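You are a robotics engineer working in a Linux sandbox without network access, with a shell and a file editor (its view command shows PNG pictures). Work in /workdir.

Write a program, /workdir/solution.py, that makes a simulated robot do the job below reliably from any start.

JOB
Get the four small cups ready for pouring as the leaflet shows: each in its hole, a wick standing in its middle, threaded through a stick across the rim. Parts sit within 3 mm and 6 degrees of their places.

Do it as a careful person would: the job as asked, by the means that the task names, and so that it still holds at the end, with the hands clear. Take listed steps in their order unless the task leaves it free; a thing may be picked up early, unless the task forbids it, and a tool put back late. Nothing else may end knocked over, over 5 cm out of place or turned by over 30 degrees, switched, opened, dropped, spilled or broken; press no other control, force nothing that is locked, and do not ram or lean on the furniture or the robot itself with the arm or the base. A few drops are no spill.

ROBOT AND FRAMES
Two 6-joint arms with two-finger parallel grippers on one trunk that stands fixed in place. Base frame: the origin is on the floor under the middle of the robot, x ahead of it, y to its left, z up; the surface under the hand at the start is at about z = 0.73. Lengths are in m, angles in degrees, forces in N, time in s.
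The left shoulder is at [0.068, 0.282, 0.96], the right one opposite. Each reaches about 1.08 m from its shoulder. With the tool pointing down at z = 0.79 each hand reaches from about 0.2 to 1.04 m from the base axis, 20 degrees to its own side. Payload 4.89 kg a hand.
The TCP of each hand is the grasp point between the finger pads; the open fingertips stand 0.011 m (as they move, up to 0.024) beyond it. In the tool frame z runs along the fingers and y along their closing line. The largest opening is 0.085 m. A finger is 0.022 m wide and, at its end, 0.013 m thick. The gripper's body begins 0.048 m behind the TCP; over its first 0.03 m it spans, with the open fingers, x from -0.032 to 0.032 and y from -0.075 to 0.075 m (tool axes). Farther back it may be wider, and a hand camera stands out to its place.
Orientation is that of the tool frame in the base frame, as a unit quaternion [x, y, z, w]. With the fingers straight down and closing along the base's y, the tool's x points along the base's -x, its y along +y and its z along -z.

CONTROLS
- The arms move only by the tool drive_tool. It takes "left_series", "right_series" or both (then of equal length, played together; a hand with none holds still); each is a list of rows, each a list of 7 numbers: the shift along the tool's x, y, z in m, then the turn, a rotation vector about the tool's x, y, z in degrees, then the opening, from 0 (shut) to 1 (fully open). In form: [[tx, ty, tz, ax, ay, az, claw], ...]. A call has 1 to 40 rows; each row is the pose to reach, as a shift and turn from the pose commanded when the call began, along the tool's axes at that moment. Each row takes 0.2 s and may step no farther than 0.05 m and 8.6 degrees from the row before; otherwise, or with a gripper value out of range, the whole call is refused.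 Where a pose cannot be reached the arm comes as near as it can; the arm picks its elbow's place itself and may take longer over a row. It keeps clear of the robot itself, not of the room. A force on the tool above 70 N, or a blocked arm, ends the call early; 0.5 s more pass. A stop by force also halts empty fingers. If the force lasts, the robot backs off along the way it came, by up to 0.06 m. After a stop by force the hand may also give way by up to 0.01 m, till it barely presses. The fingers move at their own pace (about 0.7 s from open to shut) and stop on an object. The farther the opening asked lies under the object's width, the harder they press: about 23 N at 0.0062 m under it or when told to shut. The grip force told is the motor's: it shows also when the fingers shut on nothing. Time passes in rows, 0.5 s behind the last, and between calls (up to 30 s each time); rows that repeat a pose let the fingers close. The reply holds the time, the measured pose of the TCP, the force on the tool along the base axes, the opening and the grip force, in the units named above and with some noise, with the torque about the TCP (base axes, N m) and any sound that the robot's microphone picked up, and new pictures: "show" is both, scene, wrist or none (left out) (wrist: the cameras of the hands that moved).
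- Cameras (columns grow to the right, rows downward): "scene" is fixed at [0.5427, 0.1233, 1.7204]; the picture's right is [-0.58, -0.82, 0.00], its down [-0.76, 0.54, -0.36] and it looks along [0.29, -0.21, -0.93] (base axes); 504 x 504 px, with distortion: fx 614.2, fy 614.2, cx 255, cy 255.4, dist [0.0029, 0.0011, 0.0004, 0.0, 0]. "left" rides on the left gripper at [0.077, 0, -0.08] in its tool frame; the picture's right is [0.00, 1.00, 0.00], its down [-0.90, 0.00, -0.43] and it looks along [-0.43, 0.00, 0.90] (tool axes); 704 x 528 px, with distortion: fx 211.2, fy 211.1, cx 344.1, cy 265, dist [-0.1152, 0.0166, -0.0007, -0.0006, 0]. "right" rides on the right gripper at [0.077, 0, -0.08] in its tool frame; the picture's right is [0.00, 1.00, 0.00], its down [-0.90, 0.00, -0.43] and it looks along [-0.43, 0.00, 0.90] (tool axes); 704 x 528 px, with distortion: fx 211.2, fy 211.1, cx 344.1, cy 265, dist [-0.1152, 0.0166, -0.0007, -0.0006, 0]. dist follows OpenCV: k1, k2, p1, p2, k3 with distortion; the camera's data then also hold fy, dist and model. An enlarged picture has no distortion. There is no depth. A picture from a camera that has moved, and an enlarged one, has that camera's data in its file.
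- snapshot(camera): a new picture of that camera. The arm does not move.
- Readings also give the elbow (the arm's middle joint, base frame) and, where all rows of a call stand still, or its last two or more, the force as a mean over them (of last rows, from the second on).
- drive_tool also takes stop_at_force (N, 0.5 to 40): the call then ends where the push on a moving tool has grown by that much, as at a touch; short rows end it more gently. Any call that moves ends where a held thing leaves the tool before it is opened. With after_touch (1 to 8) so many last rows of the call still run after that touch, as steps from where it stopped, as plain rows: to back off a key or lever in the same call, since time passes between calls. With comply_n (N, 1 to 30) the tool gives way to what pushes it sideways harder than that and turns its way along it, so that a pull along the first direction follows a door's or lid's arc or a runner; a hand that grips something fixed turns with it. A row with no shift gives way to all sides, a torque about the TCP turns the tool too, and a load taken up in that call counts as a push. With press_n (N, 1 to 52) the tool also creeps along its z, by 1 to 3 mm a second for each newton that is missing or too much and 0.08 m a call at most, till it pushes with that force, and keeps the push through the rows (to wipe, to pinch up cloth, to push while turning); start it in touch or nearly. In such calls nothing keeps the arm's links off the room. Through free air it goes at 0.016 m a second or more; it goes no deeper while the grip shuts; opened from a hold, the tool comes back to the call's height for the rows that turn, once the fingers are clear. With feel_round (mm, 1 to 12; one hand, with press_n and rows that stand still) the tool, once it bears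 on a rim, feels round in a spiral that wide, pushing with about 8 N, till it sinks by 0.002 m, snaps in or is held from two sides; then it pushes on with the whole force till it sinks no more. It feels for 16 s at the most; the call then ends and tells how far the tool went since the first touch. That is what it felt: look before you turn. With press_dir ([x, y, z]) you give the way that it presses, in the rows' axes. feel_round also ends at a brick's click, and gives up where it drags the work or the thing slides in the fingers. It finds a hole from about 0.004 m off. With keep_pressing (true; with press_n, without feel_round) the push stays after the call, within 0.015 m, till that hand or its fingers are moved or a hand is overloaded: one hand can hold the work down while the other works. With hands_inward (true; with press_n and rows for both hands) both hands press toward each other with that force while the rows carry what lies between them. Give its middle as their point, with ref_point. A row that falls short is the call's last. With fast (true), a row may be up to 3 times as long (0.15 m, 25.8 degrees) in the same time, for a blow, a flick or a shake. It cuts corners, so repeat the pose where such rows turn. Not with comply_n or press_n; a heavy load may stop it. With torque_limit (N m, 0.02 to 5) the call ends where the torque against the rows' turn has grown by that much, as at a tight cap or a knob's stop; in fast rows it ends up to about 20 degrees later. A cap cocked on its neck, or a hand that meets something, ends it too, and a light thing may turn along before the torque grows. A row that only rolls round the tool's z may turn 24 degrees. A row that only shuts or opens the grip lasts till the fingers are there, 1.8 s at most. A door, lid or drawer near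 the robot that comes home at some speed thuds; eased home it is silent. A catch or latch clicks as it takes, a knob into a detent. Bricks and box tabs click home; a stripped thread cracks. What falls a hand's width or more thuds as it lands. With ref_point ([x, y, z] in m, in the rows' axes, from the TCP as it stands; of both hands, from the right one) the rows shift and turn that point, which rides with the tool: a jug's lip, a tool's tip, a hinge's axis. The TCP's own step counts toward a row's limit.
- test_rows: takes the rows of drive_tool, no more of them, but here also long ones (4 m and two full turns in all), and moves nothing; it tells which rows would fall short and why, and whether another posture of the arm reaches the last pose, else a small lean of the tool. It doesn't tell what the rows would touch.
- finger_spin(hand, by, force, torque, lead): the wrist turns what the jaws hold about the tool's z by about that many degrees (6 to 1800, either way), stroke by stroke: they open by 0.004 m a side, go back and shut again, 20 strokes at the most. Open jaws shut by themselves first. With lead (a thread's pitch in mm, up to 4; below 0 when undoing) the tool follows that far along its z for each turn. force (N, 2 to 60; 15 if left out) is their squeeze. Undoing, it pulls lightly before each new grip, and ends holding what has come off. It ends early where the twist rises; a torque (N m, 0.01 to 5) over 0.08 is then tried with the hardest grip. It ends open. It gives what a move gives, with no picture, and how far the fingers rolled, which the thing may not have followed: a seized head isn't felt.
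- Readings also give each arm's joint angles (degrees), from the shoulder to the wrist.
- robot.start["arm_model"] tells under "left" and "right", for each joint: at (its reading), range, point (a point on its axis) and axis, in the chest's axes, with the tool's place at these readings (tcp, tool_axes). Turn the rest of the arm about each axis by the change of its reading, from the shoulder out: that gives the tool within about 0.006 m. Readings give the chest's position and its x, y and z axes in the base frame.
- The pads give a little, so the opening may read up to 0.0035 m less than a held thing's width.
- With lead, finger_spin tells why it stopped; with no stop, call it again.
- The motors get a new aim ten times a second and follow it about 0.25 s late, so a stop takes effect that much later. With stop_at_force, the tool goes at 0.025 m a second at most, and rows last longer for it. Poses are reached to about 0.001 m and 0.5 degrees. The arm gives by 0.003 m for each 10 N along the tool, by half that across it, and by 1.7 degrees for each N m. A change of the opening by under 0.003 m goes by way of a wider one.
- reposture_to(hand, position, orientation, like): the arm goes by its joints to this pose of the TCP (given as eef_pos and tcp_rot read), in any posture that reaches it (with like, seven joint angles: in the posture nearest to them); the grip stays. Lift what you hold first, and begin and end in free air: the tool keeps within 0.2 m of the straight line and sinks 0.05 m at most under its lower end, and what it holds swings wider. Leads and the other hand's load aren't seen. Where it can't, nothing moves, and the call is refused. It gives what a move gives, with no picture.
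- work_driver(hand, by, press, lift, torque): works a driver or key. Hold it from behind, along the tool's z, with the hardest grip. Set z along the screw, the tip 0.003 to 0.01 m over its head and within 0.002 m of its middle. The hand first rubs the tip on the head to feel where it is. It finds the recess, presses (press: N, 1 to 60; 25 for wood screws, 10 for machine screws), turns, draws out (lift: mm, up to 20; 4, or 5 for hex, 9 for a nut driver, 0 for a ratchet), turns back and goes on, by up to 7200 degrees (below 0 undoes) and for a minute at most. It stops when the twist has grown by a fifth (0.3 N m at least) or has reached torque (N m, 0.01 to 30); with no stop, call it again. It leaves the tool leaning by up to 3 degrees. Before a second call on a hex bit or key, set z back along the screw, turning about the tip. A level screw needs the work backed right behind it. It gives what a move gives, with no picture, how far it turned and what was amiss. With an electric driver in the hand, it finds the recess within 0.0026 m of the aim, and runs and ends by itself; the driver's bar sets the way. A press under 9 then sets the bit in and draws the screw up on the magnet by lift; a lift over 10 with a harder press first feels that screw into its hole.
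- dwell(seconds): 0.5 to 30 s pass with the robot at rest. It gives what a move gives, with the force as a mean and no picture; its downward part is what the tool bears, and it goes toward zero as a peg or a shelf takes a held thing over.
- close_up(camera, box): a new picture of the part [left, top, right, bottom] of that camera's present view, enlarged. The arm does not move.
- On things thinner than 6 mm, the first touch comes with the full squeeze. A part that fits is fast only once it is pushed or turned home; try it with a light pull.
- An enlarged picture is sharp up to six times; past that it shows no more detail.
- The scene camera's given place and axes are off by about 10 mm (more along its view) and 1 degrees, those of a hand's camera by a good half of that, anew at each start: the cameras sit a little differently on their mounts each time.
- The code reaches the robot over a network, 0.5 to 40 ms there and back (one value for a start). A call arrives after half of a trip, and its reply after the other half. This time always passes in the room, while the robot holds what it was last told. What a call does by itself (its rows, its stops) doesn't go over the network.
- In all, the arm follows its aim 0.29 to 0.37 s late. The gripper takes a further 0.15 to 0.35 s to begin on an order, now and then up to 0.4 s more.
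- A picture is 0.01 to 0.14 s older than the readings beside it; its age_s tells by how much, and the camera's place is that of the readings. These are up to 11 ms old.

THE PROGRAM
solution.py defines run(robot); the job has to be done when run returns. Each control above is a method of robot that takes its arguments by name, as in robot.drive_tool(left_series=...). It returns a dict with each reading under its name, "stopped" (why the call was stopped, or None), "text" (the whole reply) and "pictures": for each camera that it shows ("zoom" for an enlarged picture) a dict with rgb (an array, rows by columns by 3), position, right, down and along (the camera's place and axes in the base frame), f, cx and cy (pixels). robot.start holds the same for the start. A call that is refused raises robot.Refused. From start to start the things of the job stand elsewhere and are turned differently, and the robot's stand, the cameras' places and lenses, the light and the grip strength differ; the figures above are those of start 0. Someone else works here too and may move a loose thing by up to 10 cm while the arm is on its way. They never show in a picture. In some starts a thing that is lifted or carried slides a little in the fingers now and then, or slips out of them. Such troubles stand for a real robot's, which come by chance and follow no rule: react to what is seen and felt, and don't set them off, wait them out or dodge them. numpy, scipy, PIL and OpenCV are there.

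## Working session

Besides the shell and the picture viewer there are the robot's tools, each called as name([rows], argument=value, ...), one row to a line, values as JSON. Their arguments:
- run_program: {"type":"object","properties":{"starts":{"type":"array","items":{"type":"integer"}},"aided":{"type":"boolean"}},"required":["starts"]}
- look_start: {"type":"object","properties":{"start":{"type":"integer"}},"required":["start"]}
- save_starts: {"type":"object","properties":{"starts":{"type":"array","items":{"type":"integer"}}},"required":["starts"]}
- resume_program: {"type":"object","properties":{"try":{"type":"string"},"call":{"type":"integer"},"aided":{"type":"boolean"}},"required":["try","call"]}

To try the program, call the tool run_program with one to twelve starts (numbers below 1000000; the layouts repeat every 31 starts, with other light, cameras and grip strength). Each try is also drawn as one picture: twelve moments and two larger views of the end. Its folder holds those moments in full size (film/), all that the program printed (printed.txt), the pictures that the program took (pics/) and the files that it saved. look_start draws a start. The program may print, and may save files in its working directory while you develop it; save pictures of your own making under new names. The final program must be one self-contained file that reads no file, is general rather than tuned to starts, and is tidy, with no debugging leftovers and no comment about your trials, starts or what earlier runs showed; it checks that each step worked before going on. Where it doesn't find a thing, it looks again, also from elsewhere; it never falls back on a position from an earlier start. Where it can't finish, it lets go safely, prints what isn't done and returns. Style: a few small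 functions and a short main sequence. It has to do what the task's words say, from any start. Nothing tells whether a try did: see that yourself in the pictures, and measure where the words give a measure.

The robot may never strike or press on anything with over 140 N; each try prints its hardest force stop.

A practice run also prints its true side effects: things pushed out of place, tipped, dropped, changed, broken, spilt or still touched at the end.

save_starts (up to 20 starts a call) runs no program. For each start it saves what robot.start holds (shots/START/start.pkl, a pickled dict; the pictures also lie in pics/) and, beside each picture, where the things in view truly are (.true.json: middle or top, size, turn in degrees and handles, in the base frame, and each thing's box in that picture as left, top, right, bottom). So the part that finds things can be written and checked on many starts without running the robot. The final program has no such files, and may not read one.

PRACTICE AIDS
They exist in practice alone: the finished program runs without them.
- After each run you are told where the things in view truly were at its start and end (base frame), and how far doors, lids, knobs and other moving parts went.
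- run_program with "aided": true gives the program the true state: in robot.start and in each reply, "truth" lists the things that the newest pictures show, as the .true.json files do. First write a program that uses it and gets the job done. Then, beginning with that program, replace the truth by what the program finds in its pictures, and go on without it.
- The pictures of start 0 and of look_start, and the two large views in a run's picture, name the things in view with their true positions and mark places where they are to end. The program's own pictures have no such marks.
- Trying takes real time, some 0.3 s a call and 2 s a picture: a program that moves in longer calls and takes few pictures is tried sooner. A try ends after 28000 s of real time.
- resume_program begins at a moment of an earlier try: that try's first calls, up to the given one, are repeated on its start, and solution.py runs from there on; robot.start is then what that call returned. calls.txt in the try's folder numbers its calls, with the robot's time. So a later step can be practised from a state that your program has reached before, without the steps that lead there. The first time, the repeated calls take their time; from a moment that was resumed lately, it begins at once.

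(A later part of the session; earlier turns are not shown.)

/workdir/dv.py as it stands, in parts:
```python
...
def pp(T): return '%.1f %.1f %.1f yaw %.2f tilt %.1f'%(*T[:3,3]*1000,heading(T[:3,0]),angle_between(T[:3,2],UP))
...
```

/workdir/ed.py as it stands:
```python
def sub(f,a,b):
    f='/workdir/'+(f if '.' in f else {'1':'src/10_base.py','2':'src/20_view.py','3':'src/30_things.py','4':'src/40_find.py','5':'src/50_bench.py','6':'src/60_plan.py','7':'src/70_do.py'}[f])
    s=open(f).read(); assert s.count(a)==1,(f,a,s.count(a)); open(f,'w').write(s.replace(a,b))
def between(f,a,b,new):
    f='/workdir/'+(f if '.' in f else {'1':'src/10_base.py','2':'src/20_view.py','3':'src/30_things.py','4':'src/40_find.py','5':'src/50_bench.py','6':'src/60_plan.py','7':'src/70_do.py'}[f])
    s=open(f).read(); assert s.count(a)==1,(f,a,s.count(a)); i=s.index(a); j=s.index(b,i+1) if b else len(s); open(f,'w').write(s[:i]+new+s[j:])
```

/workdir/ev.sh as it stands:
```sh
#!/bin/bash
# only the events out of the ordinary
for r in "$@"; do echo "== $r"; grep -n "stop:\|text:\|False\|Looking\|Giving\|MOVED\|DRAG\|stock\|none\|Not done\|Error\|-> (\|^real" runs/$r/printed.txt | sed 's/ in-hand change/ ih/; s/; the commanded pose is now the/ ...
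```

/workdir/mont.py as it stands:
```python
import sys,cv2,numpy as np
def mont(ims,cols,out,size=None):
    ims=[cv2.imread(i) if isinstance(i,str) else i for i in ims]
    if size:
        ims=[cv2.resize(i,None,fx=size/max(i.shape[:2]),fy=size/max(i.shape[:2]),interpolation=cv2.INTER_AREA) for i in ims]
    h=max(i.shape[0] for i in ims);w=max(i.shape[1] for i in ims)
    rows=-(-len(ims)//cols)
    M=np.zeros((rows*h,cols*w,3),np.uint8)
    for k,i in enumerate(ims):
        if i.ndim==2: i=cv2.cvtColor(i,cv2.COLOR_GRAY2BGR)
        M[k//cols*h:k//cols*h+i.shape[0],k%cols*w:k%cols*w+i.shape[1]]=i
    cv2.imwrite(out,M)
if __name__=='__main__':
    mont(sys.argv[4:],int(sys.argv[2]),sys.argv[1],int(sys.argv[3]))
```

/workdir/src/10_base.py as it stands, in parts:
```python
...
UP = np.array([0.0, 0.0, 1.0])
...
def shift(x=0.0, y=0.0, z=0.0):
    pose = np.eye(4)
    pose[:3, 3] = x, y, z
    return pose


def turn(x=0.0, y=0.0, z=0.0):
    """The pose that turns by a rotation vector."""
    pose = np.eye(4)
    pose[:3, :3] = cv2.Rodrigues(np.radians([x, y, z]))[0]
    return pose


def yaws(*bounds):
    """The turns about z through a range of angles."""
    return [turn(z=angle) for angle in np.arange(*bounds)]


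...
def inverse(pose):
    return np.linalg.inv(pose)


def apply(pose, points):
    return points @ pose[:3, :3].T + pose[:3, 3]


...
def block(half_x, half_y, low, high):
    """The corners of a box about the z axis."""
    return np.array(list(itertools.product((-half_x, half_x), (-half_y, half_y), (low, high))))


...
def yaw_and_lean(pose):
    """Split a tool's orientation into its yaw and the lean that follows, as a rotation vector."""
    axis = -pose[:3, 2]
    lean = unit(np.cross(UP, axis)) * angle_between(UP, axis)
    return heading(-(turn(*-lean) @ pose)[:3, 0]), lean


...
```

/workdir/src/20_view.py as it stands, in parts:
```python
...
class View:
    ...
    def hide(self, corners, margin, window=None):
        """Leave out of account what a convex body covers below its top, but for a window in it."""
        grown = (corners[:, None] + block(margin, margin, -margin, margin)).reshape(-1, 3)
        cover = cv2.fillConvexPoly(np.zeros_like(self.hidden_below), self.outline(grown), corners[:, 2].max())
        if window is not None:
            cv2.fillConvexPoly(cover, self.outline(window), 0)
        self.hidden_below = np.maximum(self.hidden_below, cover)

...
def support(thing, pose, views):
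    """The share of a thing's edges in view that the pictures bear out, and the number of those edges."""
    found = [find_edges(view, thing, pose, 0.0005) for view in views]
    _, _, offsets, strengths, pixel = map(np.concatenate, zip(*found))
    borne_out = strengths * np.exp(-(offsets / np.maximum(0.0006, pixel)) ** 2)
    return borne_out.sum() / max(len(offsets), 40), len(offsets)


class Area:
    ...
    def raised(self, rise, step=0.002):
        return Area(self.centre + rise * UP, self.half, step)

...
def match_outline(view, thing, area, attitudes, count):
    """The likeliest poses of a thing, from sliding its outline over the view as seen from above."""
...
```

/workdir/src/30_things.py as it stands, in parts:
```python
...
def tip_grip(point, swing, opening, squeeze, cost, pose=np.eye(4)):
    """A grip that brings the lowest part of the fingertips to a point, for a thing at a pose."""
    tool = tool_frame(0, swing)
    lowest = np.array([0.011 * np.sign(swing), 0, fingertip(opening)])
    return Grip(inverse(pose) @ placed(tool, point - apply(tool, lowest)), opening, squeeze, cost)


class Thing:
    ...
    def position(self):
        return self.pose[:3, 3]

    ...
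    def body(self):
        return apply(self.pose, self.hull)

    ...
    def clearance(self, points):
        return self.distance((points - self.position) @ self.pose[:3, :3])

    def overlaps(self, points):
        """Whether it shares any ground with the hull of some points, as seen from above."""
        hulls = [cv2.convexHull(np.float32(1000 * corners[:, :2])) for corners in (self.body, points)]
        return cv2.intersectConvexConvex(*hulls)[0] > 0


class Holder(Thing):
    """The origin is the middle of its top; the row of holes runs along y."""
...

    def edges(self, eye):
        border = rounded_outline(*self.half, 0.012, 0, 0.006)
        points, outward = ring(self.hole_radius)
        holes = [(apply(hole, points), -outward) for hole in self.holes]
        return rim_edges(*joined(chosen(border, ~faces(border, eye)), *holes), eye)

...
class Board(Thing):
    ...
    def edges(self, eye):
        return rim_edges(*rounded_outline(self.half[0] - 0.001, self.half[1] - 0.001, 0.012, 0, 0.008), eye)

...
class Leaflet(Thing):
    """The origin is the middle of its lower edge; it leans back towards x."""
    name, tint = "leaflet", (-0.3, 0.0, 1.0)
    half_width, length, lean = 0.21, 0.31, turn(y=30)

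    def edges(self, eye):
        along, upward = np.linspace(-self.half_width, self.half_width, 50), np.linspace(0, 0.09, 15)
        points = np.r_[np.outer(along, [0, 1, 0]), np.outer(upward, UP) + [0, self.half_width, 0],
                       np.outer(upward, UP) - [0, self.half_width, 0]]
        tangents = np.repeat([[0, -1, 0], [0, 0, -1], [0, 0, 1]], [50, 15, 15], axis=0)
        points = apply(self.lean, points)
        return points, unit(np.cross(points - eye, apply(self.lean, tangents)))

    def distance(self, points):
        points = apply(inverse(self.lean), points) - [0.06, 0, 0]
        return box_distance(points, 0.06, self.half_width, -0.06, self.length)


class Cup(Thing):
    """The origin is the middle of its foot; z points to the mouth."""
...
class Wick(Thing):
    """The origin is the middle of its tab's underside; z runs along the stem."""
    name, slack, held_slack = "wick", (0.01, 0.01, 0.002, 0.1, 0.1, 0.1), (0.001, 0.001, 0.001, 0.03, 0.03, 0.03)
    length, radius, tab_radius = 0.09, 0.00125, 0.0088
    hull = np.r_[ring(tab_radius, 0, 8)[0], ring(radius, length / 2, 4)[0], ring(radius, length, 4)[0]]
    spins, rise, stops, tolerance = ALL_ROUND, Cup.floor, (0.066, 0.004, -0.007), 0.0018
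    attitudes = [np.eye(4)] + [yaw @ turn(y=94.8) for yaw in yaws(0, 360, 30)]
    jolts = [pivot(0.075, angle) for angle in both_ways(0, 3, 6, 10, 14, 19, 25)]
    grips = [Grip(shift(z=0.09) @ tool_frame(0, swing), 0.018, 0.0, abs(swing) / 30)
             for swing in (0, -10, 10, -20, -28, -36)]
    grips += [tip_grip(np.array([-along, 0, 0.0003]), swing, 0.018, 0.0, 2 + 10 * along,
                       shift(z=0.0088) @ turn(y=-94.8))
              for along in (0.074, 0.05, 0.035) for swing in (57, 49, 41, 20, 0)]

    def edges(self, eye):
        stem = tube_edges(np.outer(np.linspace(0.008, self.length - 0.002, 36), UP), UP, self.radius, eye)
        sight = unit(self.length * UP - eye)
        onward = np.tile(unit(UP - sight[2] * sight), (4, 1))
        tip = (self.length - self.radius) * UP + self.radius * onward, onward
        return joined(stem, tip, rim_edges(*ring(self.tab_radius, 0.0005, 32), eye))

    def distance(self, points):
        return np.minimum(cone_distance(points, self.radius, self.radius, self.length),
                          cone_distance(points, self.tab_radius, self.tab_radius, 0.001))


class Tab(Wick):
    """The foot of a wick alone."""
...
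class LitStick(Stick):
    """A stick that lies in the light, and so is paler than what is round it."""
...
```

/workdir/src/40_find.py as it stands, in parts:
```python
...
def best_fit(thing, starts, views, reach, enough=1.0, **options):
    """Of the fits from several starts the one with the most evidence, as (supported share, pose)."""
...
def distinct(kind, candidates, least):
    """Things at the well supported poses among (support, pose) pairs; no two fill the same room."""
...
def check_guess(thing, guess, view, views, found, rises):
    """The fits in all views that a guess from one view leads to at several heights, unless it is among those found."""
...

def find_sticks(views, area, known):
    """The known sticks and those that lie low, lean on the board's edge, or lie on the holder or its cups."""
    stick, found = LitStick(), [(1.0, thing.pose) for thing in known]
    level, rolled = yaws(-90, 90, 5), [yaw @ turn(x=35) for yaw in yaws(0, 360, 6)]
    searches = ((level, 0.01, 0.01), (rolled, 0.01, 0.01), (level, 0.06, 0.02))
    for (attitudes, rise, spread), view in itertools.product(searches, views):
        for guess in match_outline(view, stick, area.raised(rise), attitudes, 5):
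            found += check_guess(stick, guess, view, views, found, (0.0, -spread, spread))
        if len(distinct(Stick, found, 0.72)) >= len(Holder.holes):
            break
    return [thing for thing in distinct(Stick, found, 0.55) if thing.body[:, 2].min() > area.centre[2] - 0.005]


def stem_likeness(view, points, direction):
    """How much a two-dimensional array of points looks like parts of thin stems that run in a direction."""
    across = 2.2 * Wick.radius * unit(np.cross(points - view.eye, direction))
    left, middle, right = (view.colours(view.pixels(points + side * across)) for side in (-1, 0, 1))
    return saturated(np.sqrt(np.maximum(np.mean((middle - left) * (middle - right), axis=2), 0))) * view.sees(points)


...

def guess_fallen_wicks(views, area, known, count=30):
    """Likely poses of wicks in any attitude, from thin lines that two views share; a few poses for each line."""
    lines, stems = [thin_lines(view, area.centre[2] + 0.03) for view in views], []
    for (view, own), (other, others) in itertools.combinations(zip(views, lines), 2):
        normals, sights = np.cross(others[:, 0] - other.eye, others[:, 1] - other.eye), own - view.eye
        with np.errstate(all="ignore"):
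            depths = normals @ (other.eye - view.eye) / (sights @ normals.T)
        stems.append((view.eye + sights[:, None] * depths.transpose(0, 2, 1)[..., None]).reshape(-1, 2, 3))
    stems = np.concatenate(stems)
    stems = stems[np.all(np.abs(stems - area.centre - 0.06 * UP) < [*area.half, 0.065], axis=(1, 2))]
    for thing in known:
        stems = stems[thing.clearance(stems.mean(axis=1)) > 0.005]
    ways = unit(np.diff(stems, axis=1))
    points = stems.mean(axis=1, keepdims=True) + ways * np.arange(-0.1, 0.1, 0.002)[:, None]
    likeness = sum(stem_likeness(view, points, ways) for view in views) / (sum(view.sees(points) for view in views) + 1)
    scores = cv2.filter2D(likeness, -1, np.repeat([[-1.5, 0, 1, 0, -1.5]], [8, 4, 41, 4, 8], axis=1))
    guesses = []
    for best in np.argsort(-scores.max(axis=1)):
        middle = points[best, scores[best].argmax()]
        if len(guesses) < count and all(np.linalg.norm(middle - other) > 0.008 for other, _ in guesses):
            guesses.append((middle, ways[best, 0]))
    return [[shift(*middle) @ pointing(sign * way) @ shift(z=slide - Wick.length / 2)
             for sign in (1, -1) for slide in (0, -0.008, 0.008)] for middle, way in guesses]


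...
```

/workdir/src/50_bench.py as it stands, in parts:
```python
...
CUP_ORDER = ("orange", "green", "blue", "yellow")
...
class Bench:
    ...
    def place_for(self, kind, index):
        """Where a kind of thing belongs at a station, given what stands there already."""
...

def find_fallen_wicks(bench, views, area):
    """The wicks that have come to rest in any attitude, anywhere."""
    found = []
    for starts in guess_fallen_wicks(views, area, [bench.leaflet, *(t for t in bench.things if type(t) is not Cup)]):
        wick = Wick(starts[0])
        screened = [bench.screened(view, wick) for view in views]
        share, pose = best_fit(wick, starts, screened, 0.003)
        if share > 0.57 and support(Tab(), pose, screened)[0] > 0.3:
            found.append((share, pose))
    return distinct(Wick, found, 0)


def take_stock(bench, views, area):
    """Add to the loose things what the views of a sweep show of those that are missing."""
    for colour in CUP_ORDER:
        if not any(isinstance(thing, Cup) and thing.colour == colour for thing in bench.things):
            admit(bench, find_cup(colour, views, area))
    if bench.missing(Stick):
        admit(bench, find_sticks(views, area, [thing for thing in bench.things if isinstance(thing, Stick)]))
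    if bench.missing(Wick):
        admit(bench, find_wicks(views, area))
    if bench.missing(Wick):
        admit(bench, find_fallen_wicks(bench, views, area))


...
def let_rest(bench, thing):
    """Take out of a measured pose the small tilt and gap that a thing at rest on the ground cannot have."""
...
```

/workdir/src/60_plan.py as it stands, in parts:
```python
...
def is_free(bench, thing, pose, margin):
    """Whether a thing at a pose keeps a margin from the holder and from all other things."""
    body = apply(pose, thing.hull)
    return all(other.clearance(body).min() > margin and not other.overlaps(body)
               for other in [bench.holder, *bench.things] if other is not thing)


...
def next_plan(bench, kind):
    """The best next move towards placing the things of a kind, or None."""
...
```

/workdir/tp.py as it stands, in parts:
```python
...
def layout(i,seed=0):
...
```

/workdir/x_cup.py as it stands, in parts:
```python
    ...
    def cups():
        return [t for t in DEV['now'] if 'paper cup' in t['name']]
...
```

run_program(starts=[8,14], aided=true)

```text
start 8: the program ran to its end; ended at 1642 s after 831 calls; force stops 0; side effects: none; picture: runs/016_start8/film.png
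truly, at the start (base frame, m): small paper cup middle [0.845, -0.046, 0.77], turned 0.0 degrees; long wick middle [0.72, 0.245, 0.784], turned 0.0 degrees; drilled craft stick middle [0.666, -0.28, 0.736], turned 79.0 degrees; small paper cup middle [0.845, 0.12, 0.77], turned 40.0 degrees; long wick middle [0.763, 0.197, 0.784], turned 0.0 degrees; drilled craft stick middle [0.898, -0.263, 0.738], turned -107.0 degrees; small paper cup middle [0.888, -0.148, 0.77], turned 72.0 degrees; long wick middle [0.806, 0.245, 0.784], turned 0.0 degrees; drilled craft stick middle [0.889, -0.331, 0.738], turned -10.0 degrees; small paper cup middle [0.845, 0.037, 0.77], turned 120.0 degrees; long wick middle [0.849, 0.197, 0.784], turned 0.0 degrees; drilled craft stick middle [0.857, -0.26, 0.752], turned -90.0 degrees; polka dot cup holder middle [0.737, -0.005, 0.753], turned -90.0 degrees; cup board middle [0.785, -0.02, 0.74], turned -90.0 degrees
truly, at the end (base frame, m): small paper cup middle [0.736, 0.119, 0.778], turned 17.0 degrees; long wick middle [0.815, 0.001, 0.744], turned -18.0 degrees; drilled craft stick middle [0.666, -0.28, 0.736], turned 79.0 degrees; small paper cup middle [0.737, 0.037, 0.778], turned 41.0 degrees; long wick middle [0.737, -0.128, 0.797], turned -27.0 degrees; drilled craft stick middle [0.898, -0.263, 0.738], turned -107.0 degrees; small paper cup middle [0.737, -0.046, 0.778], turned 81.0 degrees; long wick middle [0.737, 0.036, 0.797], turned -5.0 degrees; drilled craft stick middle [0.889, -0.331, 0.738], turned -9.0 degrees; small paper cup middle [0.737, -0.128, 0.778], turned 106.0 degrees; long wick middle [0.737, 0.12, 0.797], turned -142.0 degrees; drilled craft stick middle [0.857, -0.26, 0.752], turned -90.0 degrees
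 [-0.5  0. ] old
  => wick 0 True [-0.4  0.5] old
    see  holder [314, 315] True 0.77 (737.0 -4.8 767.5 y-0.1 t0.0) err [-0.   0.2  0.5] true y-90.0 t0
    see  green cup [314, 315] True 0.75 (737.2 36.8 747.6 y-30.1 t0.0) err [ 0.2 -0.2  0.6] true y41.0 t0
    see  wick [314, 315] True 0.80 (736.9 36.8 752.6 y-30.0 t0.0) err [-0.1  0.8  0.6] true y-5.0 t0
  => green cup 1 True [0.2 0.1] old
  => wick 1 True [-0.2  0.1] old
    see  holder [316, 317] True 0.75 (737.0 -4.2 767.5 y-0.0 t0.0) err [-0.   0.8  0.5] true y-90.0 t0
    see  blue cup [316, 317] True 0.74 (737.7 -45.9 747.7 y29.7 t0.0) err [0.7 0.1 0.7] true y81.0 t0
  => blue cup 2 True [ 0.7 -0.2] old
    see  holder [318, 319] True 0.77 (736.9 -4.3 767.5 y-0.1 t0.0) err [-0.1  0.7  0.5] true y-90.0 t0
    see  yellow cup [318, 319] True 0.72 (736.8 -127.8 747.7 y-45.2 t0.0) err [-0.2  0.2  0.7] true y106.0 t0
    see  wick [318, 319] True 0.77 (736.2 -127.7 752.7 y-45.0 t0.0) err [-0.8  0.3  0.7] true y-27.0 t0
  => yellow cup 3 True [0. 1.] old
  => wick 3 True [-0.6  1.1] old
    found stick (665.9 -279.7 735.2 y79.5 t17.1) err [-0.1  0.3 -0.8] true y79.0 t17
    found stick (898.6 -264.2 737.3 y73.3 t15.2) err [ 0.6 -1.2 -0.7] true y-107.0 t18
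    found stick (888.5 -331.2 738.8 y-9.3 t20.6) err [-0.5 -0.2  0.8] true y-9.0 t24
    found stick (856.9 -260.4 752.4 y-89.8 t2.2) err [-0.1 -0.4  0.4] true y-90.0 t0
    found wick (829.0 44.4 747.2 y73.4 t95.1) err [ 1.1  0.5 -0.8] true y-18.0 t95
    found wick (679.9 284.6 740.0 y89.4 t93.8) err [-57.7 119.7 -60. ] true y-142.0 t0
    found wick (966.7 -103.9 779.9 y83.1 t79.0) err [156.1 -60.9  44.5] true y-18.0 t95
    found wick (925.8 -70.5 828.0 y128.2 t130.8) err [131.4 -98.6  54.6] true y-18.0 t95
    found wick (960.4 98.6 778.2 y83.9 t102.7) err [142.7  53.8  24.3] true y-18.0 t95
    found wick (969.0 -9.5 802.8 y85.6 t100.9) err [149.1 -54.4  50.3] true y-18.0 t95
    found wick (967.7 -23.7 800.0 y85.5 t101.9) err [148.7 -68.6  46.8] true y-18.0 t95
    see  wick [332, 333] True 0.38/0.85 (828.0 44.5 749.2 y73.2 t95.3) err [0.1 0.6 1.1] true y-18.0 t95
  stock 58s views 320 call 827 missing [0, 0, 0]
  plan none 3s
Giving up: no wick is found that can be taken.
Not done: the stick at the orange cup's hole.
Not done: the stick at the green cup's hole.
Not done: the wick at the blue cup's hole.
Not done: the stick at the blue cup's hole.
Not done: the stick at the yellow cup's hole.
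real 2857 cpu 1062 clock 1642 calls 831 pictures 334

start 14: the program ran to its end; ended at 2112 s after 951 calls; force stops 0; side effects: none; picture: runs/016_start14/film.png
truly, at the start (base frame, m): small paper cup middle [0.895, -0.096, 0.77], turned 0.0 degrees; long wick middle [0.77, 0.195, 0.784], turned 0.0 degrees; drilled craft stick middle [0.741, -0.397, 0.737], turned -137.0 degrees; small paper cup middle [0.895, 0.07, 0.77], turned 40.0 degrees; long wick middle [0.813, 0.147, 0.784], turned 0.0 degrees; drilled craft stick middle [0.915, -0.369, 0.74], turned -7.0 degrees; small paper cup middle [0.954, -0.231, 0.767], turned 86.0 degrees; long wick middle [0.856, 0.195, 0.784], turned 0.0 degrees; drilled craft stick middle [0.859, -0.31, 0.752], turned -90.0 degrees; small paper cup middle [0.956, -0.019, 0.766], turned 78.0 degrees; long wick middle [0.899, 0.147, 0.784], turned 0.0 degrees; drilled craft stick middle [0.952, -0.308, 0.739], turned 19.0 degrees; polka dot cup holder middle [0.787, -0.055, 0.753], turned -90.0 degrees; cup board middle [0.835, -0.07, 0.74], turned -90.0 degrees
truly, at the end (base frame, m): small paper cup middle [0.787, 0.068, 0.778], turned 13.0 degrees; long wick middle [0.926, -0.149, 0.741], turned 107.0 degrees; drilled craft stick middle [0.741, -0.397, 0.737], turned -137.0 degrees; small paper cup middle [0.786, -0.014, 0.778], turned 40.0 degrees; long wick middle [0.889, 0.019, 0.784], turned 94.0 degrees; drilled craft stick middle [0.915, -0.369, 0.74], turned -7.0 degrees; small paper cup middle [0.787, -0.095, 0.778], turned 102.0 degrees; long wick middle [0.892, -0.015, 0.744], turned 113.0 degrees; drilled craft stick middle [0.859, -0.31, 0.752], turned -90.0 degrees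; small paper cup middle [0.786, -0.18, 0.778], turned 135.0 degrees; long wick middle [0.899, 0.147, 0.784], turned 0.0 degrees; drilled craft stick middle [0.952, -0.308, 0.739], turned 19.0 degrees
.60/0.62 (786.6 -179.9 747.0 y29.9 t0.0) err [0.6 0.1 0. ] true y135.0 t0
  => yellow cup 3 True [-1.1 -0.7] old
    found stick (740.8 -396.2 735.7 y43.0 t9.0) err [-0.2  0.8 -1.3] true y-137.0 t9
    found stick (952.0 -308.2 738.0 y18.6 t8.9) err [ 0.  -0.2 -1. ] true y19.0 t9
    found stick (914.9 -369.0 740.3 y-7.1 t1.0) err [-0.1  0.   0.3] true y-7.0 t0
    found stick (859.1 -309.6 752.2 y-90.1 t0.6) err [0.1 0.4 0.2] true y-90.0 t0
    found wick (898.8 147.1 739.0 y-0.0 t0.4) err [0.2 0.1 0. ] true y0.0 t0
    found wick (891.1 18.1 738.4 y0.0 t0.5) err [ 0.4 -0.2 -0.6] true y95.0 t0
    see  wick [353, 354] True 0.30/0.69 (899.2 147.3 738.6 y-0.0 t0.1) err [ 0.3  0.3 -0.4] true y0.0 t0
    see  wick [355, 356] True 0.72 (890.9 18.5 739.3 y0.0 t0.2) err [-0.   0.4  0.3] true y95.0 t0
    found wick (968.9 -135.6 739.1 y-162.4 t87.0) err [ 0.1 -0.1  0.5] true y107.0 t87
    found wick (847.3 -18.9 748.0 y-175.0 t94.2) err [-0.   0.3  0.6] true y113.0 t95
    found wick (1063.8 -8.4 795.2 y83.6 t101.4) err [134.   96.7  45.3] true y107.0 t87
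    found wick (1064.2 -26.0 790.3 y84.0 t99.8) err [132.7  79.   41.7] true y107.0 t87
    found wick (1051.2 97.2 775.9 y84.8 t101.3) err [155.9  35.3 -16.9] true y95.0 t0
    found wick (850.2 -341.8 751.0 y5.2 t90.1) err [-120.8 -192.6    9.9] true y107.0 t87
    see  wick [357, 358] True 0.33/0.86 (969.4 -134.8 738.6 y-162.4 t86.5) err [0.6 0.5 0.4] true y107.0 t87
    see  wick [359, 360] True 0.81 (847.0 -18.6 748.1 y-174.6 t94.7) err [-0.3  0.6  0.4] true y113.0 t95
  stock 133s views 341 call 932 missing [0, 0, 0]
  plan 0s c2.1 right wick -> 3 grip [ 0.  0. 90.] open 18 yaw/lean -105 20 -> 15 20 call 932
    see  wick [361] True 0.86 (891.0 17.8 738.9 y0.0 t0.0) err [ 0.  -0.2 -0.1] true y95.0 t0
    picked w2.3 f20.4 vs plan [-0.6 -0.1 -1.2]
    see held wick [362] False 0.13 (891.2 19.4 855.7 y-105.0 t0.0) err [ 0.2  0.4 -0.3] true y94.0 t0 in-hand change [ 0.1 -0.1  0. ] [ 0.  -0.  -0.1] w2.3
Giving up: the wick is not in the fingers as it was.
    release at [105.4 201.   24.6] touch call 947
Not done: the wick at the orange cup's hole.
Not done: the stick at the orange cup's hole.
Not done: the wick at the green cup's hole.
Not done: the stick at the green cup's hole.
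Not done: the wick at the blue cup's hole.
Not done: the stick at the blue cup's hole.
Not done: the wick at the yellow cup's hole.
Not done: the stick at the yellow cup's hole.
real 3246 cpu 1068 clock 2112 calls 951 pictures 363
```

```bash
cd /workdir; ./ev.sh 016_start8 016_start14 | grep -v "Not done\|stop: row 10"; grep -n "plan \|picked\|held wick" runs/016_start14/printed.txt | sed -n '18,60p' | cut -c1-200
```

```text
== 016_start8
22:  stock 28s views 9 call 62 missing [0, 0, 0]
37:      stop: row 3 (left hand): the held thing left the tool  [845.8 119.  801.9] [-0.8, 0.2, 0.7]
49:      stop: row 9 (right hand): the held thing left the tool [ 888.7 -148.6  875.8] [1.5, 0.9, -2.0]
50:Looking again: the right hand was stopped: row 9 (right hand): the held thing left the tool measured one.
71:  stock 107s views 50 call 179 missing [0, 0, 0]
101:      text: left hand out of reach, approached as far as the arm can: row 8 (row 8: joint 3 at its end (1 is at the shoulder); short by 0.026 m and 3.0 degrees)
102:      text: left hand out of reach, approached as far as the arm can: row 6 (row 6: joint 3 at its end (1 is at the shoulder); short by 0.005 m and 1.0 degrees)
107:Looking again: test drop.
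136:  stock 61s views 95 call 326 missing [0, 0, 0]
161:  plan none 3s
162:Looking again: no wick is found that can be taken.
191:  stock 122s views 133 call 419 missing [0, 0, 0]
192:  plan none 5s
193:Looking again: no wick is found that can be taken.
224:  stock 48s views 157 call 470 missing [0, 0, 0]
225:  plan none 6s
226:Looking again: no wick is found that can be taken.
236:  => wick 1 False [-0.7 -6.9] new
253:  stock 123s views 181 call 518 missing [0, 0, 1]
255:  stock 6s views 195 call 543 missing [0, 0, 0]
268:  plan none 2s
269:Looking again: no wick is found that can be taken.
299:  stock 141s views 220 call 611 missing [0, 0, 0]
300:  plan none 3s
301:Looking again: no wick is found that can be taken.
332:  stock 54s views 242 call 659 missing [0, 0, 0]
333:  plan none 3s
334:Looking again: no wick is found that can be taken.
361:  stock 118s views 264 call 706 missing [0, 0, 1]
363:  stock 2s views 278 call 731 missing [0, 0, 0]
364:  plan none 1s
365:Looking again: no wick is found that can be taken.
395:  stock 109s views 298 call 779 missing [0, 0, 0]
396:  plan none 2s
397:Looking again: no wick is found that can be taken.
428:  stock 58s views 320 call 827 missing [0, 0, 0]
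429:  plan none 3s
430:Giving up: no wick is found that can be taken.
436:real 2857 cpu 1062 clock 1642 calls 831 pictures 334
== 016_start14
22:  stock 83s views 11 call 65 missing [0, 0, 0]
75:      text: right hand out of reach, approached as far as the arm can: row 8 (row 8: joint 3 at its end (1 is at the shoulder); short by 0.007 m and 8.0 degrees)
76:      text: right hand out of reach, approached as far as the arm can: row 4 (row 4: joint 3 at its end (1 is at the shoulder); short by 0.005 m and 3.0 degrees)
83:      text: left hand out of reach, approached as far as the arm can: row 7 (row 7: joint 3 at its end (1 is at the shoulder); short by 0.026 m and 3.0 degrees)
84:      text: left hand out of reach, approached as far as the arm can: row 3 (row 3: joint 3 at its end (1 is at the shoulder); short by 0.005 m and 1.0 degrees)
86:Looking again: test drop.
112:  stock 114s views 71 call 280 missing [0, 0, 0]
116:    see held wick [92] False 0.19 (863.4 94.7 856.7 y-120.0 t0.0) err [ 0.4  0.7 -0.3] true y68.0 t0 ih [-0.1  0.4 -0.5] [ 0.  -0.1 -0.1] w2.7
117:Looking again: the wick is not in the fingers as it was.
145:  stock 109s views 101 call 352 missing [0, 0, 0]
149:    see held wick [122] False 0.18 (892.2 21.6 856.3 y-105.0 t0.0) err [0.2 0.6 0.3] true y85.0 t0 ih [-0.4 -0.  -0.3] [ 0.1 -0.1 -0.1] w2.4
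150:Looking again: the wick is not in the fingers as it was.
176:  stock 52s views 131 call 425 missing [0, 0, 0]
180:    see held wick [152] False 0.19 (886.3 22.9 859.0 y-105.0 t0.0) err [ 0.3 -0.1  0. ] true y87.0 t0 ih [-0.4  0.1 -0.5] [ 0.1 -0.2 -0. ] w2.4
181:Looking again: the wick is not in the fingers as it was.
207:  stock 108s views 161 call 498 missing [0, 0, 0]
211:    see held wick [182] False 0.19 (891.6 17.4 856.4 y-105.0 t0.0) err [0.6 0.4 0.4] true y90.0 t0 ih [-0.1 -0.2 -0.4] [ 0.1 -0.  -0. ] w2.5
212:Looking again: the wick is not in the fingers as it was.
238:  stock 60s views 191 call 571 missing [0, 0, 0]
242:    see held wick [212] False 0.20 (894.6 18.0 857.1 y-105.1 t0.3) err [-0.1  0.1  0.1] true y92.0 t0 ih [ 0.  -0.  -0.2] [ 0.1 -0.  -0. ] w2.0
243:Looking again: the wick is not in the fingers as it was.
271:  stock 111s views 221 call 643 missing [0, 0, 0]
275:    see held wick [242] False 0.20 (888.9 22.8 857.8 y-105.0 t0.0) err [-0.1 -0.2 -0.2] true y93.0 t0 ih [-0.4  0.  -0.4] [ 0.  -0.1 -0.1] w2.5
276:Looking again: the wick is not in the fingers as it was.
302:  stock 58s views 251 call 715 missing [0, 0, 0]
306:    see held wick [272] False 0.19 (887.1 22.4 858.1 y-105.0 t0.0) err [-0.9  0.4  0.1] true y92.0 t0 ih [-0.1 -0.3 -0.1] [ 0.1 -0.1 -0.1] w2.4
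307:Looking again: the wick is not in the fingers as it was.
333:  stock 107s views 281 call 788 missing [0, 0, 0]
337:    see held wick [302] False 0.22 (889.3 18.8 854.0 y-105.0 t0.0) err [0.3 0.8 0. ] true y93.0 t0 ih [-0.1 -0.  -0.3] [ 0.1 -0.2 -0. ] w2.5
338:Looking again: the wick is not in the fingers as it was.
367:  stock 60s views 311 call 860 missing [0, 0, 0]
371:    see held wick [332] False 0.13 (890.3 19.4 858.1 y-105.0 t0.0) err [0.3 0.4 0.1] true y93.0 t0 ih [ 0.4  0.  -0.3] [-0.  -0.1 -0. ] w2.5
372:Looking again: the wick is not in the fingers as it was.
402:  stock 133s views 341 call 932 missing [0, 0, 0]
406:    see held wick [362] False 0.13 (891.2 19.4 855.7 y-105.0 t0.0) err [ 0.2  0.4 -0.3] true y94.0 t0 ih [ 0.1 -0.1  0. ] [ 0.  -0.  -0.1] w2.3
407:Giving up: the wick is not in the fingers as it was.
417:real 3246 cpu 1068 clock 2112 calls 951 pictures 363
146:  plan 1s c2.1 right wick -> 3 grip [ 0.  0. 90.] open 18 yaw/lean -105 20 -> 15 20 call 352
148:    picked w2.4 f20.2 vs plan [-0.6  0.  -0.1]
149:    see held wick [122] False 0.18 (892.2 21.6 856.3 y-105.0 t0.0) err [0.2 0.6 0.3] true y85.0 t0 in-hand change [-0.4 -0.  -0.3] [ 0.1 -0.1 -0.1] w2.4
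177:  plan 1s c2.1 right wick -> 3 grip [ 0.  0. 90.] open 18 yaw/lean -105 20 -> 15 20 call 425
179:    picked w2.4 f20.4 vs plan [0.2 0.2 0.9]
180:    see held wick [152] False 0.19 (886.3 22.9 859.0 y-105.0 t0.0) err [ 0.3 -0.1  0. ] true y87.0 t0 in-hand change [-0.4  0.1 -0.5] [ 0.1 -0.2 -0. ] w2.4
208:  plan 0s c2.1 right wick -> 3 grip [ 0.  0. 90.] open 18 yaw/lean -105 20 -> 15 20 call 498
210:    picked w2.5 f19.7 vs plan [ 0.  -0.5 -0.2]
211:    see held wick [182] False 0.19 (891.6 17.4 856.4 y-105.0 t0.0) err [0.6 0.4 0.4] true y90.0 t0 in-hand change [-0.1 -0.2 -0.4] [ 0.1 -0.  -0. ] w2.5
239:  plan 0s c2.1 right wick -> 3 grip [ 0.  0. 90.] open 18 yaw/lean -105 20 -> 15 20 call 571
241:    picked w2.0 f20.3 vs plan [ 0.4 -0.3  0.7]
242:    see held wick [212] False 0.20 (894.6 18.0 857.1 y-105.1 t0.3) err [-0.1  0.1  0.1] true y92.0 t0 in-hand change [ 0.  -0.  -0.2] [ 0.1 -0.  -0. ] w2.0
272:  plan 0s c2.1 right wick -> 3 grip [ 0.  0. 90.] open 18 yaw/lean -105 20 -> 15 20 call 643
274:    picked w2.5 f20.0 vs plan [ 0.2 -0.3  0.5]
275:    see held wick [242] False 0.20 (888.9 22.8 857.8 y-105.0 t0.0) err [-0.1 -0.2 -0.2] true y93.0 t0 in-hand change [-0.4  0.  -0.4] [ 0.  -0.1 -0.1] w2.5
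303:  plan 1s c2.1 right wick -> 3 grip [ 0.  0. 90.] open 18 yaw/lean -105 20 -> 15 20 call 715
305:    picked w2.4 f20.7 vs plan [-0.5  0.4  0.6]
306:    see held wick [272] False 0.19 (887.1 22.4 858.1 y-105.0 t0.0) err [-0.9  0.4  0.1] true y92.0 t0 in-hand change [-0.1 -0.3 -0.1] [ 0.1 -0.1 -0.1] w2.4
334:  plan 0s c2.1 right wick -> 3 grip [ 0.  0. 90.] open 18 yaw/lean -105 20 -> 15 20 call 788
336:    picked w2.5 f20.4 vs plan [ 1.   0.1 -0.2]
337:    see held wick [302] False 0.22 (889.3 18.8 854.0 y-105.0 t0.0) err [0.3 0.8 0. ] true y93.0 t0 in-hand change [-0.1 -0.  -0.3] [ 0.1 -0.2 -0. ] w2.5
368:  plan 0s c2.1 right wick -> 3 grip [ 0.  0. 90.] open 18 yaw/lean -105 20 -> 15 20 call 860
370:    picked w2.5 f20.3 vs plan [-0.7  0.2 -0.5]
371:    see held wick [332] False 0.13 (890.3 19.4 858.1 y-105.0 t0.0) err [0.3 0.4 0.1] true y93.0 t0 in-hand change [ 0.4  0.  -0.3] [-0.  -0.1 -0. ] w2.5
403:  plan 0s c2.1 right wick -> 3 grip [ 0.  0. 90.] open 18 yaw/lean -105 20 -> 15 20 call 932
405:    picked w2.3 f20.4 vs plan [-0.6 -0.1 -1.2]
406:    see held wick [362] False 0.13 (891.2 19.4 855.7 y-105.0 t0.0) err [ 0.2  0.4 -0.3] true y94.0 t0 in-hand change [ 0.1 -0.1  0. ] [ 0.  -0.  -0.1] w2.3
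```

```bash
cd /workdir && python3 dv.py 016_start14 3 530 91 92 122 332 357 359; sed -n 108,160p runs/016_start8/printed.txt | grep -v "holder\|cup " | cut -c1-190; grep -h "held wick" runs/01[136]*/printed.txt | grep True | awk '{print $6}' | sort | head -20 | xargs
```

```text
    found stick (856.8 -260.3 752.8 y-90.1 t1.8) err [-0.2 -0.3  0.8] true y-90.0 t0
    found stick (898.3 -263.6 738.0 y72.5 t15.9) err [ 0.3 -0.6 -0. ] true y-107.0 t18
    found stick (888.6 -331.2 738.7 y-9.4 t21.2) err [-0.4 -0.2  0.7] true y-9.0 t24
    found stick (665.6 -279.6 735.0 y79.1 t17.2) err [-0.4  0.4 -1. ] true y79.0 t17
    found wick (762.7 197.5 739.1 y-0.0 t0.1) err [-0.4  0.5  0.1] true y0.0 t0
    found wick (855.7 -26.1 739.2 y-0.0 t0.2) err [ 0.6 -0.1  0.2] true y-7.0 t0
    see  wick [107, 108] True 0.42/0.79 (762.8 197.7 739.4 y-0.0 t0.1) err [-0.2  0.6  0.4] true y0.0 t0
    see  wick [109, 110] True 0.74 (855.1 -25.7 739.1 y-0.0 t0.3) err [-0.1  0.2  0.1] true y-7.0 t0
    found wick (828.8 44.6 747.0 y72.6 t95.6) err [ 1.   0.7 -1.4] true y-18.0 t95
    found wick (1010.9 -140.0 847.2 y-1.1 t150.2) err [ 133.5 -114.1   24.2] true y-7.0 t0
    found wick (975.1 -40.9 794.8 y86.8 t103.1) err [116.8 -58.6   0.6] true y-7.0 t0
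    found wick (959.3 -28.7 815.4 y85.2 t102.1) err [100.2 -46.6  22. ] true y-7.0 t0
    found wick (972.4 126.0 773.4 y78.7 t97.7) err [109.2 108.1 -16.6] true y-7.0 t0
    found wick (967.6 -22.1 801.9 y81.3 t101.0) err [108.2 -40.    9.4] true y-7.0 t0
    see  wick [111, 112] True 0.48/0.83 (828.8 44.6 747.7 y73.4 t94.6) err [0.7 0.7 0.1] true y-18.0 t95
    see  wick [113, 114] True 0.59 (1010.8 -139.0 847.6 y0.2 t148.7) err [ 132.4 -113.2   25.2] true y-7.0 t0
  stock 61s views 95 call 326 missing [0, 0, 0]
  plan 0s c0.5 left wick -> 3 grip [ 0.  0. 90.] open 18 yaw/lean -15 0 -> -45 0 call 326
    see  wick [115] True 0.82 (762.8 197.5 739.6 y-0.0 t0.0) err [-0.2  0.5  0.6] true y0.0 t0
    picked w2.3 f19.3 vs plan [0.3 0.1 0.6]
    see held wick [116] True 0.81 (762.7 198.2 856.5 y-15.0 t0.5) err [ 0.1  0.1 -0.5] true y1.0 t0 in-hand change [-0.3  0.4  0.4] [-0.   0.5 -0. ] w2.3
    see held wick [117] True 0.90 (736.1 -128.5 818.8 y-45.1 t0.5) err [ 0.4 -0.7 -0.2] true y-27.0 t0 in-hand change [-0.  -0.1  0.1] [ 0.1  0.3 -0.1] w2.3
    release at [-0.1  0.3 -1.3] touch call 340
    see  wick [118, 119] True 0.79 (736.2 -127.6 752.7 y-45.0 t0.0) err [-0.8  0.4  0.7] true y-27.0 t0
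  => wick 3 True [-0.8  1.1] new
  plan 0s c1.7 left wick -> 0 grip [ 0.  0. 90.] open 18 yaw/lean 105 10 -> -30 10 call 346
    see  wick [120] True 0.81 (854.7 -25.6 739.6 y-0.0 t0.0) err [-0.3  0.4  0.6] true y-7.0 t0
    picked w2.5 f19.3 vs plan [-0.6  0.4 -0.3]
    see held wick [121] True 0.93 (854.7 -25.0 857.5 y105.1 t0.4) err [-0.3 -0.3  0.5] true y-7.0 t0 in-hand change [ 0.5  0.3 -0.3] [ 0.5 -0.2 -0.1] w2.5
    see held wick [122] True 0.83 (737.6 120.1 818.3 y-30.0 t0.2) err [0.4 0.1 1.3] true y-142.0 t0 in-hand change [-0.2  0.  -0.2] [-0.1 -0.1 -0. ] w2.5
    release at [ 0.4 -0.3  0.6] touch call 360
    see  wick [123, 124] True 0.78 (736.5 120.0 752.6 y-29.8 t0.0) err [-0.5 -0.   0.6] true y-142.0 t0
  => wick 0 True [-0.6  0.3] new
0.70 0.72 0.72 0.73 0.74 0.75 0.77 0.77 0.77 0.78 0.78 0.78 0.78 0.79 0.79 0.79 0.79 0.79 0.79 0.80
```

View /workdir/v/a.png

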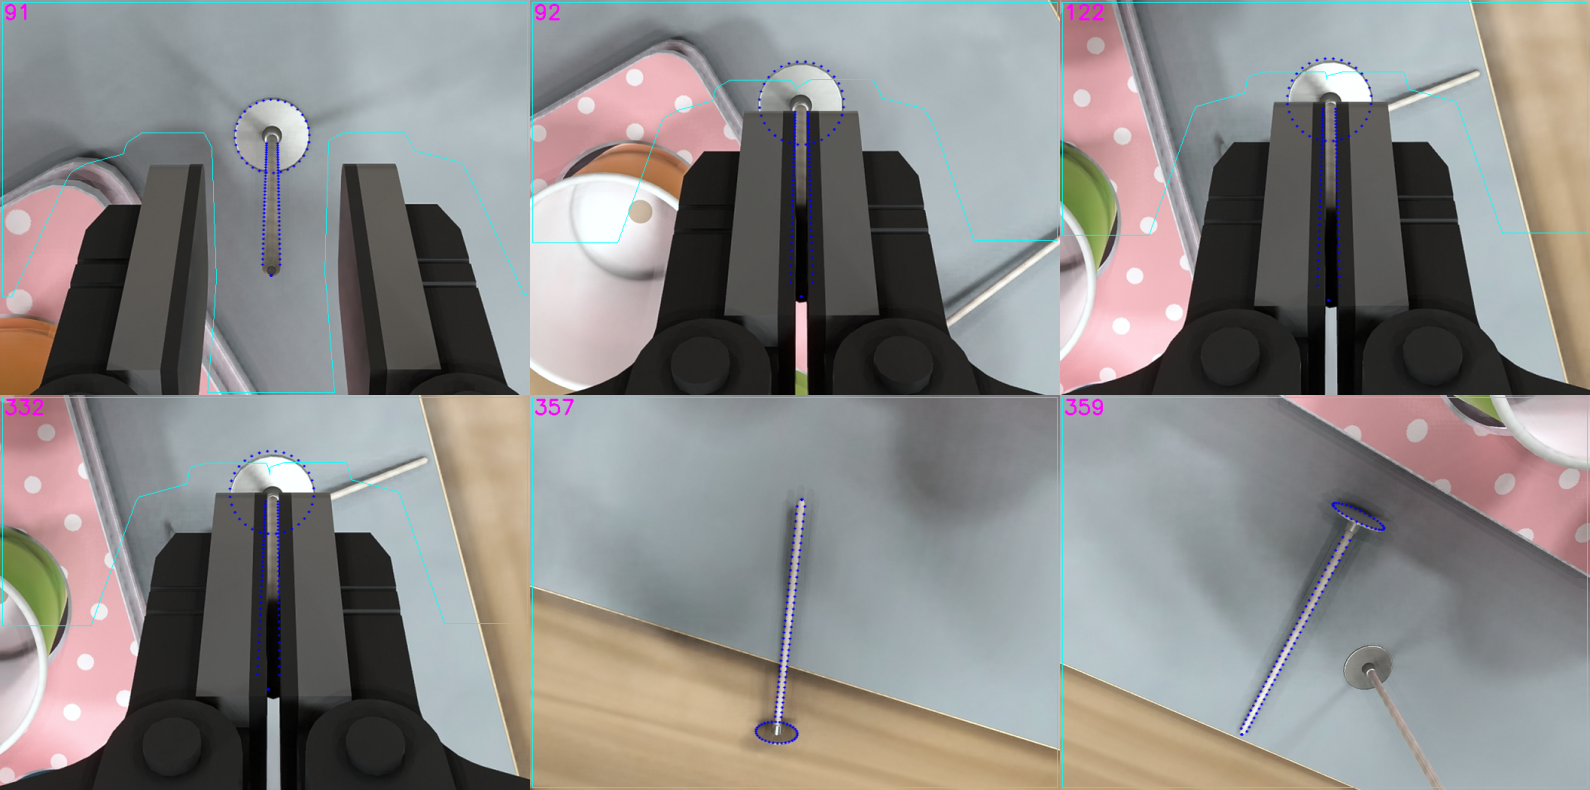

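```bash
cd /workdir && cat > e8.py <<'EOF'
from ed import *
between('3','''             for swing in (0, -10, 10, -20, -28, -36)]''','''    def edges(self, eye):
        stem''','''             for swing in (0, 10, -10, 20, 28, 36)]
    grips += [tip_grip(np.array([along, 0, 0.0003]), swing, 0.018, 0.0, 2 + 10 * along, shift(z=0.0088) @ turn(y=94.8))
              for along in (0.074, 0.05, 0.035) for swing in (-57, -49, -41, -20, 0)]

''')
sub('3','''0.21, 0.31, turn(y=30)
''','''0.21, 0.31, turn(y=30)
    hull = apply(lean, block(0.002, half_width, 0, length))
''')
between('5','def find_fallen_wicks(','def take_stock','''def find_fallen_wicks(bench, views, area):
    """The wicks that have come to rest in any attitude. The print of the leaflet is left out of account."""
    views, found = [copy.copy(view) for view in views], []
    for view in views:
        view.hide(bench.leaflet.body, 0.004)
    for starts in guess_fallen_wicks(views, area, [thing for thing in bench.things if not isinstance(thing, Cup)]):
        wick = Wick(starts[0])
        screened = [bench.screened(view, wick) for view in views]
        share, pose = best_fit(wick, starts, screened, 0.003)
        if share > 0.57 and support(Tab(), pose, screened)[0] > 0.3 and pose[2, 3] < bench.holder.position[2] + 0.012:
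            found.append((share, pose))
    return distinct(Wick, found, 0)


''')
sub('4','def guess_fallen_wicks(views, area, known, count=30):','def guess_fallen_wicks(views, area, known, count=20):')
between('4','def find_sticks(','def stem_likeness','''def find_sticks(views, area, known):
    """The known sticks and those that lie low, lean on the board's edge, or lie on the holder or its cups."""
    def sticks(least):
        return [stick for stick in distinct(Stick, found, least) if stick.body[:, 2].min() > area.centre[2] - 0.005]

    found = [(1.0, stick.pose) for stick in known]
    level, rolled = yaws(-90, 90, 5), [yaw @ turn(x=35) for yaw in yaws(0, 360, 6)]
    for attitudes, rise, spread in ((level, 0.01, 0.01), (rolled, 0.01, 0.01), (level, 0.06, 0.02)):
        for view in views:
            if len(sticks(0.68 if view is not views[0] else 0.55)) >= len(Holder.holes):
                return sticks(0.55)
            for guess in match_outline(view, LitStick(), area.raised(rise), attitudes, 5):
                found += check_guess(LitStick(), guess, view, views, found, (0.0, -spread, spread))
    return sticks(0.55)


''')
EOF
python3 e8.py; cat > t19.py <<'EOF'
from tp import *
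rs=np.random.RandomState(int(sys.argv[1]))
for n in range(int(sys.argv[2])):
    i=rs.randint(31);b=layout(i);H=b.holder.position
    b.loose=[t for t in b.loose if isinstance(t,Stick)]
    for j in range(4):
        x=Cup(CUP_ORDER[j]);x.pose=b.place_for(Cup,j);b.stations[j][Cup]=x
    k=rs.randint(4)
    for j in range(4):
        if j!=k: x=Wick();x.pose=b.place_for(Wick,j);b.stations[j][Wick]=x
    while True:
        p=np.r_[H[:2]+[rs.uniform(-0.1,0.2),rs.uniform(-0.15,0.35)],0.73+0.0088];yaw=rs.uniform(-180,180)
        w=Wick(shift(*p)@turn(z=yaw)@turn(y=94.8)@shift(z=-0.0))
        on=b.board.overlaps(w.body) if False else b.board.clearance(w.body).min()<0.001
        if on:
            w.pose=shift(z=0.009)@w.pose
            if b.board.clearance(w.body-0.003*UP*0)[[0,1,2,3,4,5,6,7,12]].min()>0.003 or np.abs(apply(inverse(b.board.pose),w.body)[:,:2]).max(0)[0]>0.105 or np.abs(apply(inverse(b.board.pose),w.body)[:,1]).max()>0.305: continue
        if is_free(b,w,w.pose,0.001) and b.leaflet.clearance(w.body).min()>0 and w.body[:,0].min()>H[0]-0.135: break
    w.examined=True;b.loose.append(w);out=[];t0=time.time()
    for _ in range(4):
        q=next_plan(b,Wick)
        if q is None: out.append('NONE');break
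        y,l=yaw_and_lean(q.start@q.grip.tool);y2,l2=yaw_and_lean(q.goal@q.grip.tool)
        out.append('%s c%.1f z%.0f %.0f/%.0f->%.0f/%.0f %s'%(q.hand.side[0],q.cost,q.grip.tool[2,3]*1000,y,np.linalg.norm(l),y2,np.linalg.norm(l2),'OK' if q.station is not None else pp(q.goal)))
        if q.station is not None: break
        q.thing.pose=q.goal;let_rest(b,q.thing)
    print(i,((p-H)[:2]*1000).round(),round(yaw),'%.0fs'%(time.time()-t0),' | '.join(out),flush=True)
EOF
(python3 t19.py 1 16 > o1.txt 2>&1 & python3 t19.py 2 16 > o2.txt 2>&1; wait); cat o1.txt o2.txt
```

```text
5 [ 116. -150.] -71 5s r c4.7 z63 -71/57->15/38 840.0 -220.0 739.0 yaw 15.00 tilt 0.0 | r c0.4 z90 15/0->15/0 OK
15 [140. 334.] -67 2s NONE
22 [ 60. 196.] -66 7s l c11.8 z70 -66/20->90/20 840.0 196.4 747.4 yaw -90.00 tilt 94.8 | l c5.4 z87 90/57->-30/38 OK
12 [197. 224.] -79 2s NONE
23 [-94. 189.] -104 1s l c4.7 z87 -104/57->-45/38 OK
2 [125. 213.] 138 4s l c10.9 z34 138/0->90/0 840.0 196.4 747.4 yaw -90.00 tilt 94.8 | l c5.4 z87 90/57->-30/38 OK
17 [125.  24.] -83 1s r c4.9 z87 -83/57->15/38 OK
12 [ 28. 332.] 59 1s l c5.6 z84 59/49->-30/46 OK
1 [-66. 325.] -18 6s l c8.6 z41 -18/41->-90/54 840.0 180.0 739.0 yaw -90.00 tilt 0.0 | l c0.5 z90 -15/0->-30/0 OK
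0 [  72. -149.] 42 4s r c11.0 z48 42/0->-90/0 890.0 -136.4 747.4 yaw 90.00 tilt 94.8 | r c5.0 z87 -90/57->30/38 OK
20 [ 109. -117.] 92 6s r c11.7 z72 92/0->-90/0 890.0 -236.4 747.4 yaw 90.00 tilt 94.8 | r c5.0 z87 -90/57->15/38 OK
27 [ 66. 271.] -135 6s l c10.8 z34 -135/0->90/0 840.0 196.4 747.4 yaw -90.00 tilt 94.8 | l c5.5 z87 90/57->-45/38 OK
10 [ 76. 335.] 22 5s l c10.1 z34 22/0->90/0 840.0 196.4 747.4 yaw -90.00 tilt 94.8 | l c5.4 z87 90/57->-30/38 OK
29 [140. -34.] 111 5s r c10.3 z31 111/20->-90/20 840.0 -236.4 747.4 yaw 90.00 tilt 94.8 | r c5.0 z87 -90/57->15/38 OK
20 [159. 224.] 20 1s NONE
18 [190. 134.] -107 2s NONE
8 [86. -0.] -84 6s r c14.8 z72 -84/0->-90/0 840.0 -56.4 747.4 yaw 90.00 tilt 94.8 | r c6.1 z84 -90/49->30/46 OK
28 [ 59. -83.] 5 5s r c10.4 z72 5/0->-90/0 840.0 -186.4 747.4 yaw 90.00 tilt 94.8 | r c5.0 z87 -90/57->30/38 OK
11 [138. 140.] -122 3s r c11.7 z46 -122/20->-90/20 890.0 -236.4 747.4 yaw 90.00 tilt 94.8 | r c5.0 z87 -90/57->15/38 OK
14 [ 31. 238.] 13 3s l c10.0 z34 13/0->90/0 890.0 146.4 747.4 yaw -90.00 tilt 94.8 | l c5.5 z87 90/57->-30/38 OK
6 [  63. -109.] -48 6s r c10.1 z41 -48/41->-90/41 840.0 -236.4 747.4 yaw 90.00 tilt 94.8 | r c5.0 z87 -90/57->15/38 OK
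8 [140. 151.] 95 1s l c6.0 z84 95/49->-30/46 OK
27 [-86. 342.] -21 1s l c6.6 z84 -21/49->-30/46 OK
27 [-96. 249.] -83 5s l c10.4 z34 -83/0->90/0 840.0 196.4 747.4 yaw -90.00 tilt 94.8 | l c5.4 z87 90/57->-30/38 OK
30 [ 93. 181.] -119 4s l c11.5 z34 -119/0->90/0 890.0 246.4 747.4 yaw -90.00 tilt 94.8 | l c5.4 z87 90/57->-15/38 OK
2 [133. -83.] 133 4s r c13.3 z34 133/0->-90/0 840.0 -56.4 747.4 yaw 90.00 tilt 94.8 | r c6.1 z84 -90/49->30/46 OK
19 [140. 122.] -100 4s r c5.5 z80 -100/41->90/54 840.0 20.0 739.0 yaw 90.00 tilt 0.0 | l c0.4 z90 -30/0->-30/0 OK
1 [78. 23.] -85 2s NONE
28 [110. -27.] -113 4s r c12.2 z72 -113/0->-90/0 840.0 -186.4 747.4 yaw 90.00 tilt 94.8 | r c5.0 z87 -90/57->15/38 OK
19 [ 197. -126.] -96 1s r c6.0 z84 -96/49->15/46 OK
5 [123. 177.] 108 4s l c5.2 z56 108/41->-75/54 840.0 180.0 739.0 yaw -75.00 tilt 0.0 | l c0.4 z90 -15/0->-30/0 OK
22 [163.  66.] 43 2s NONE
```

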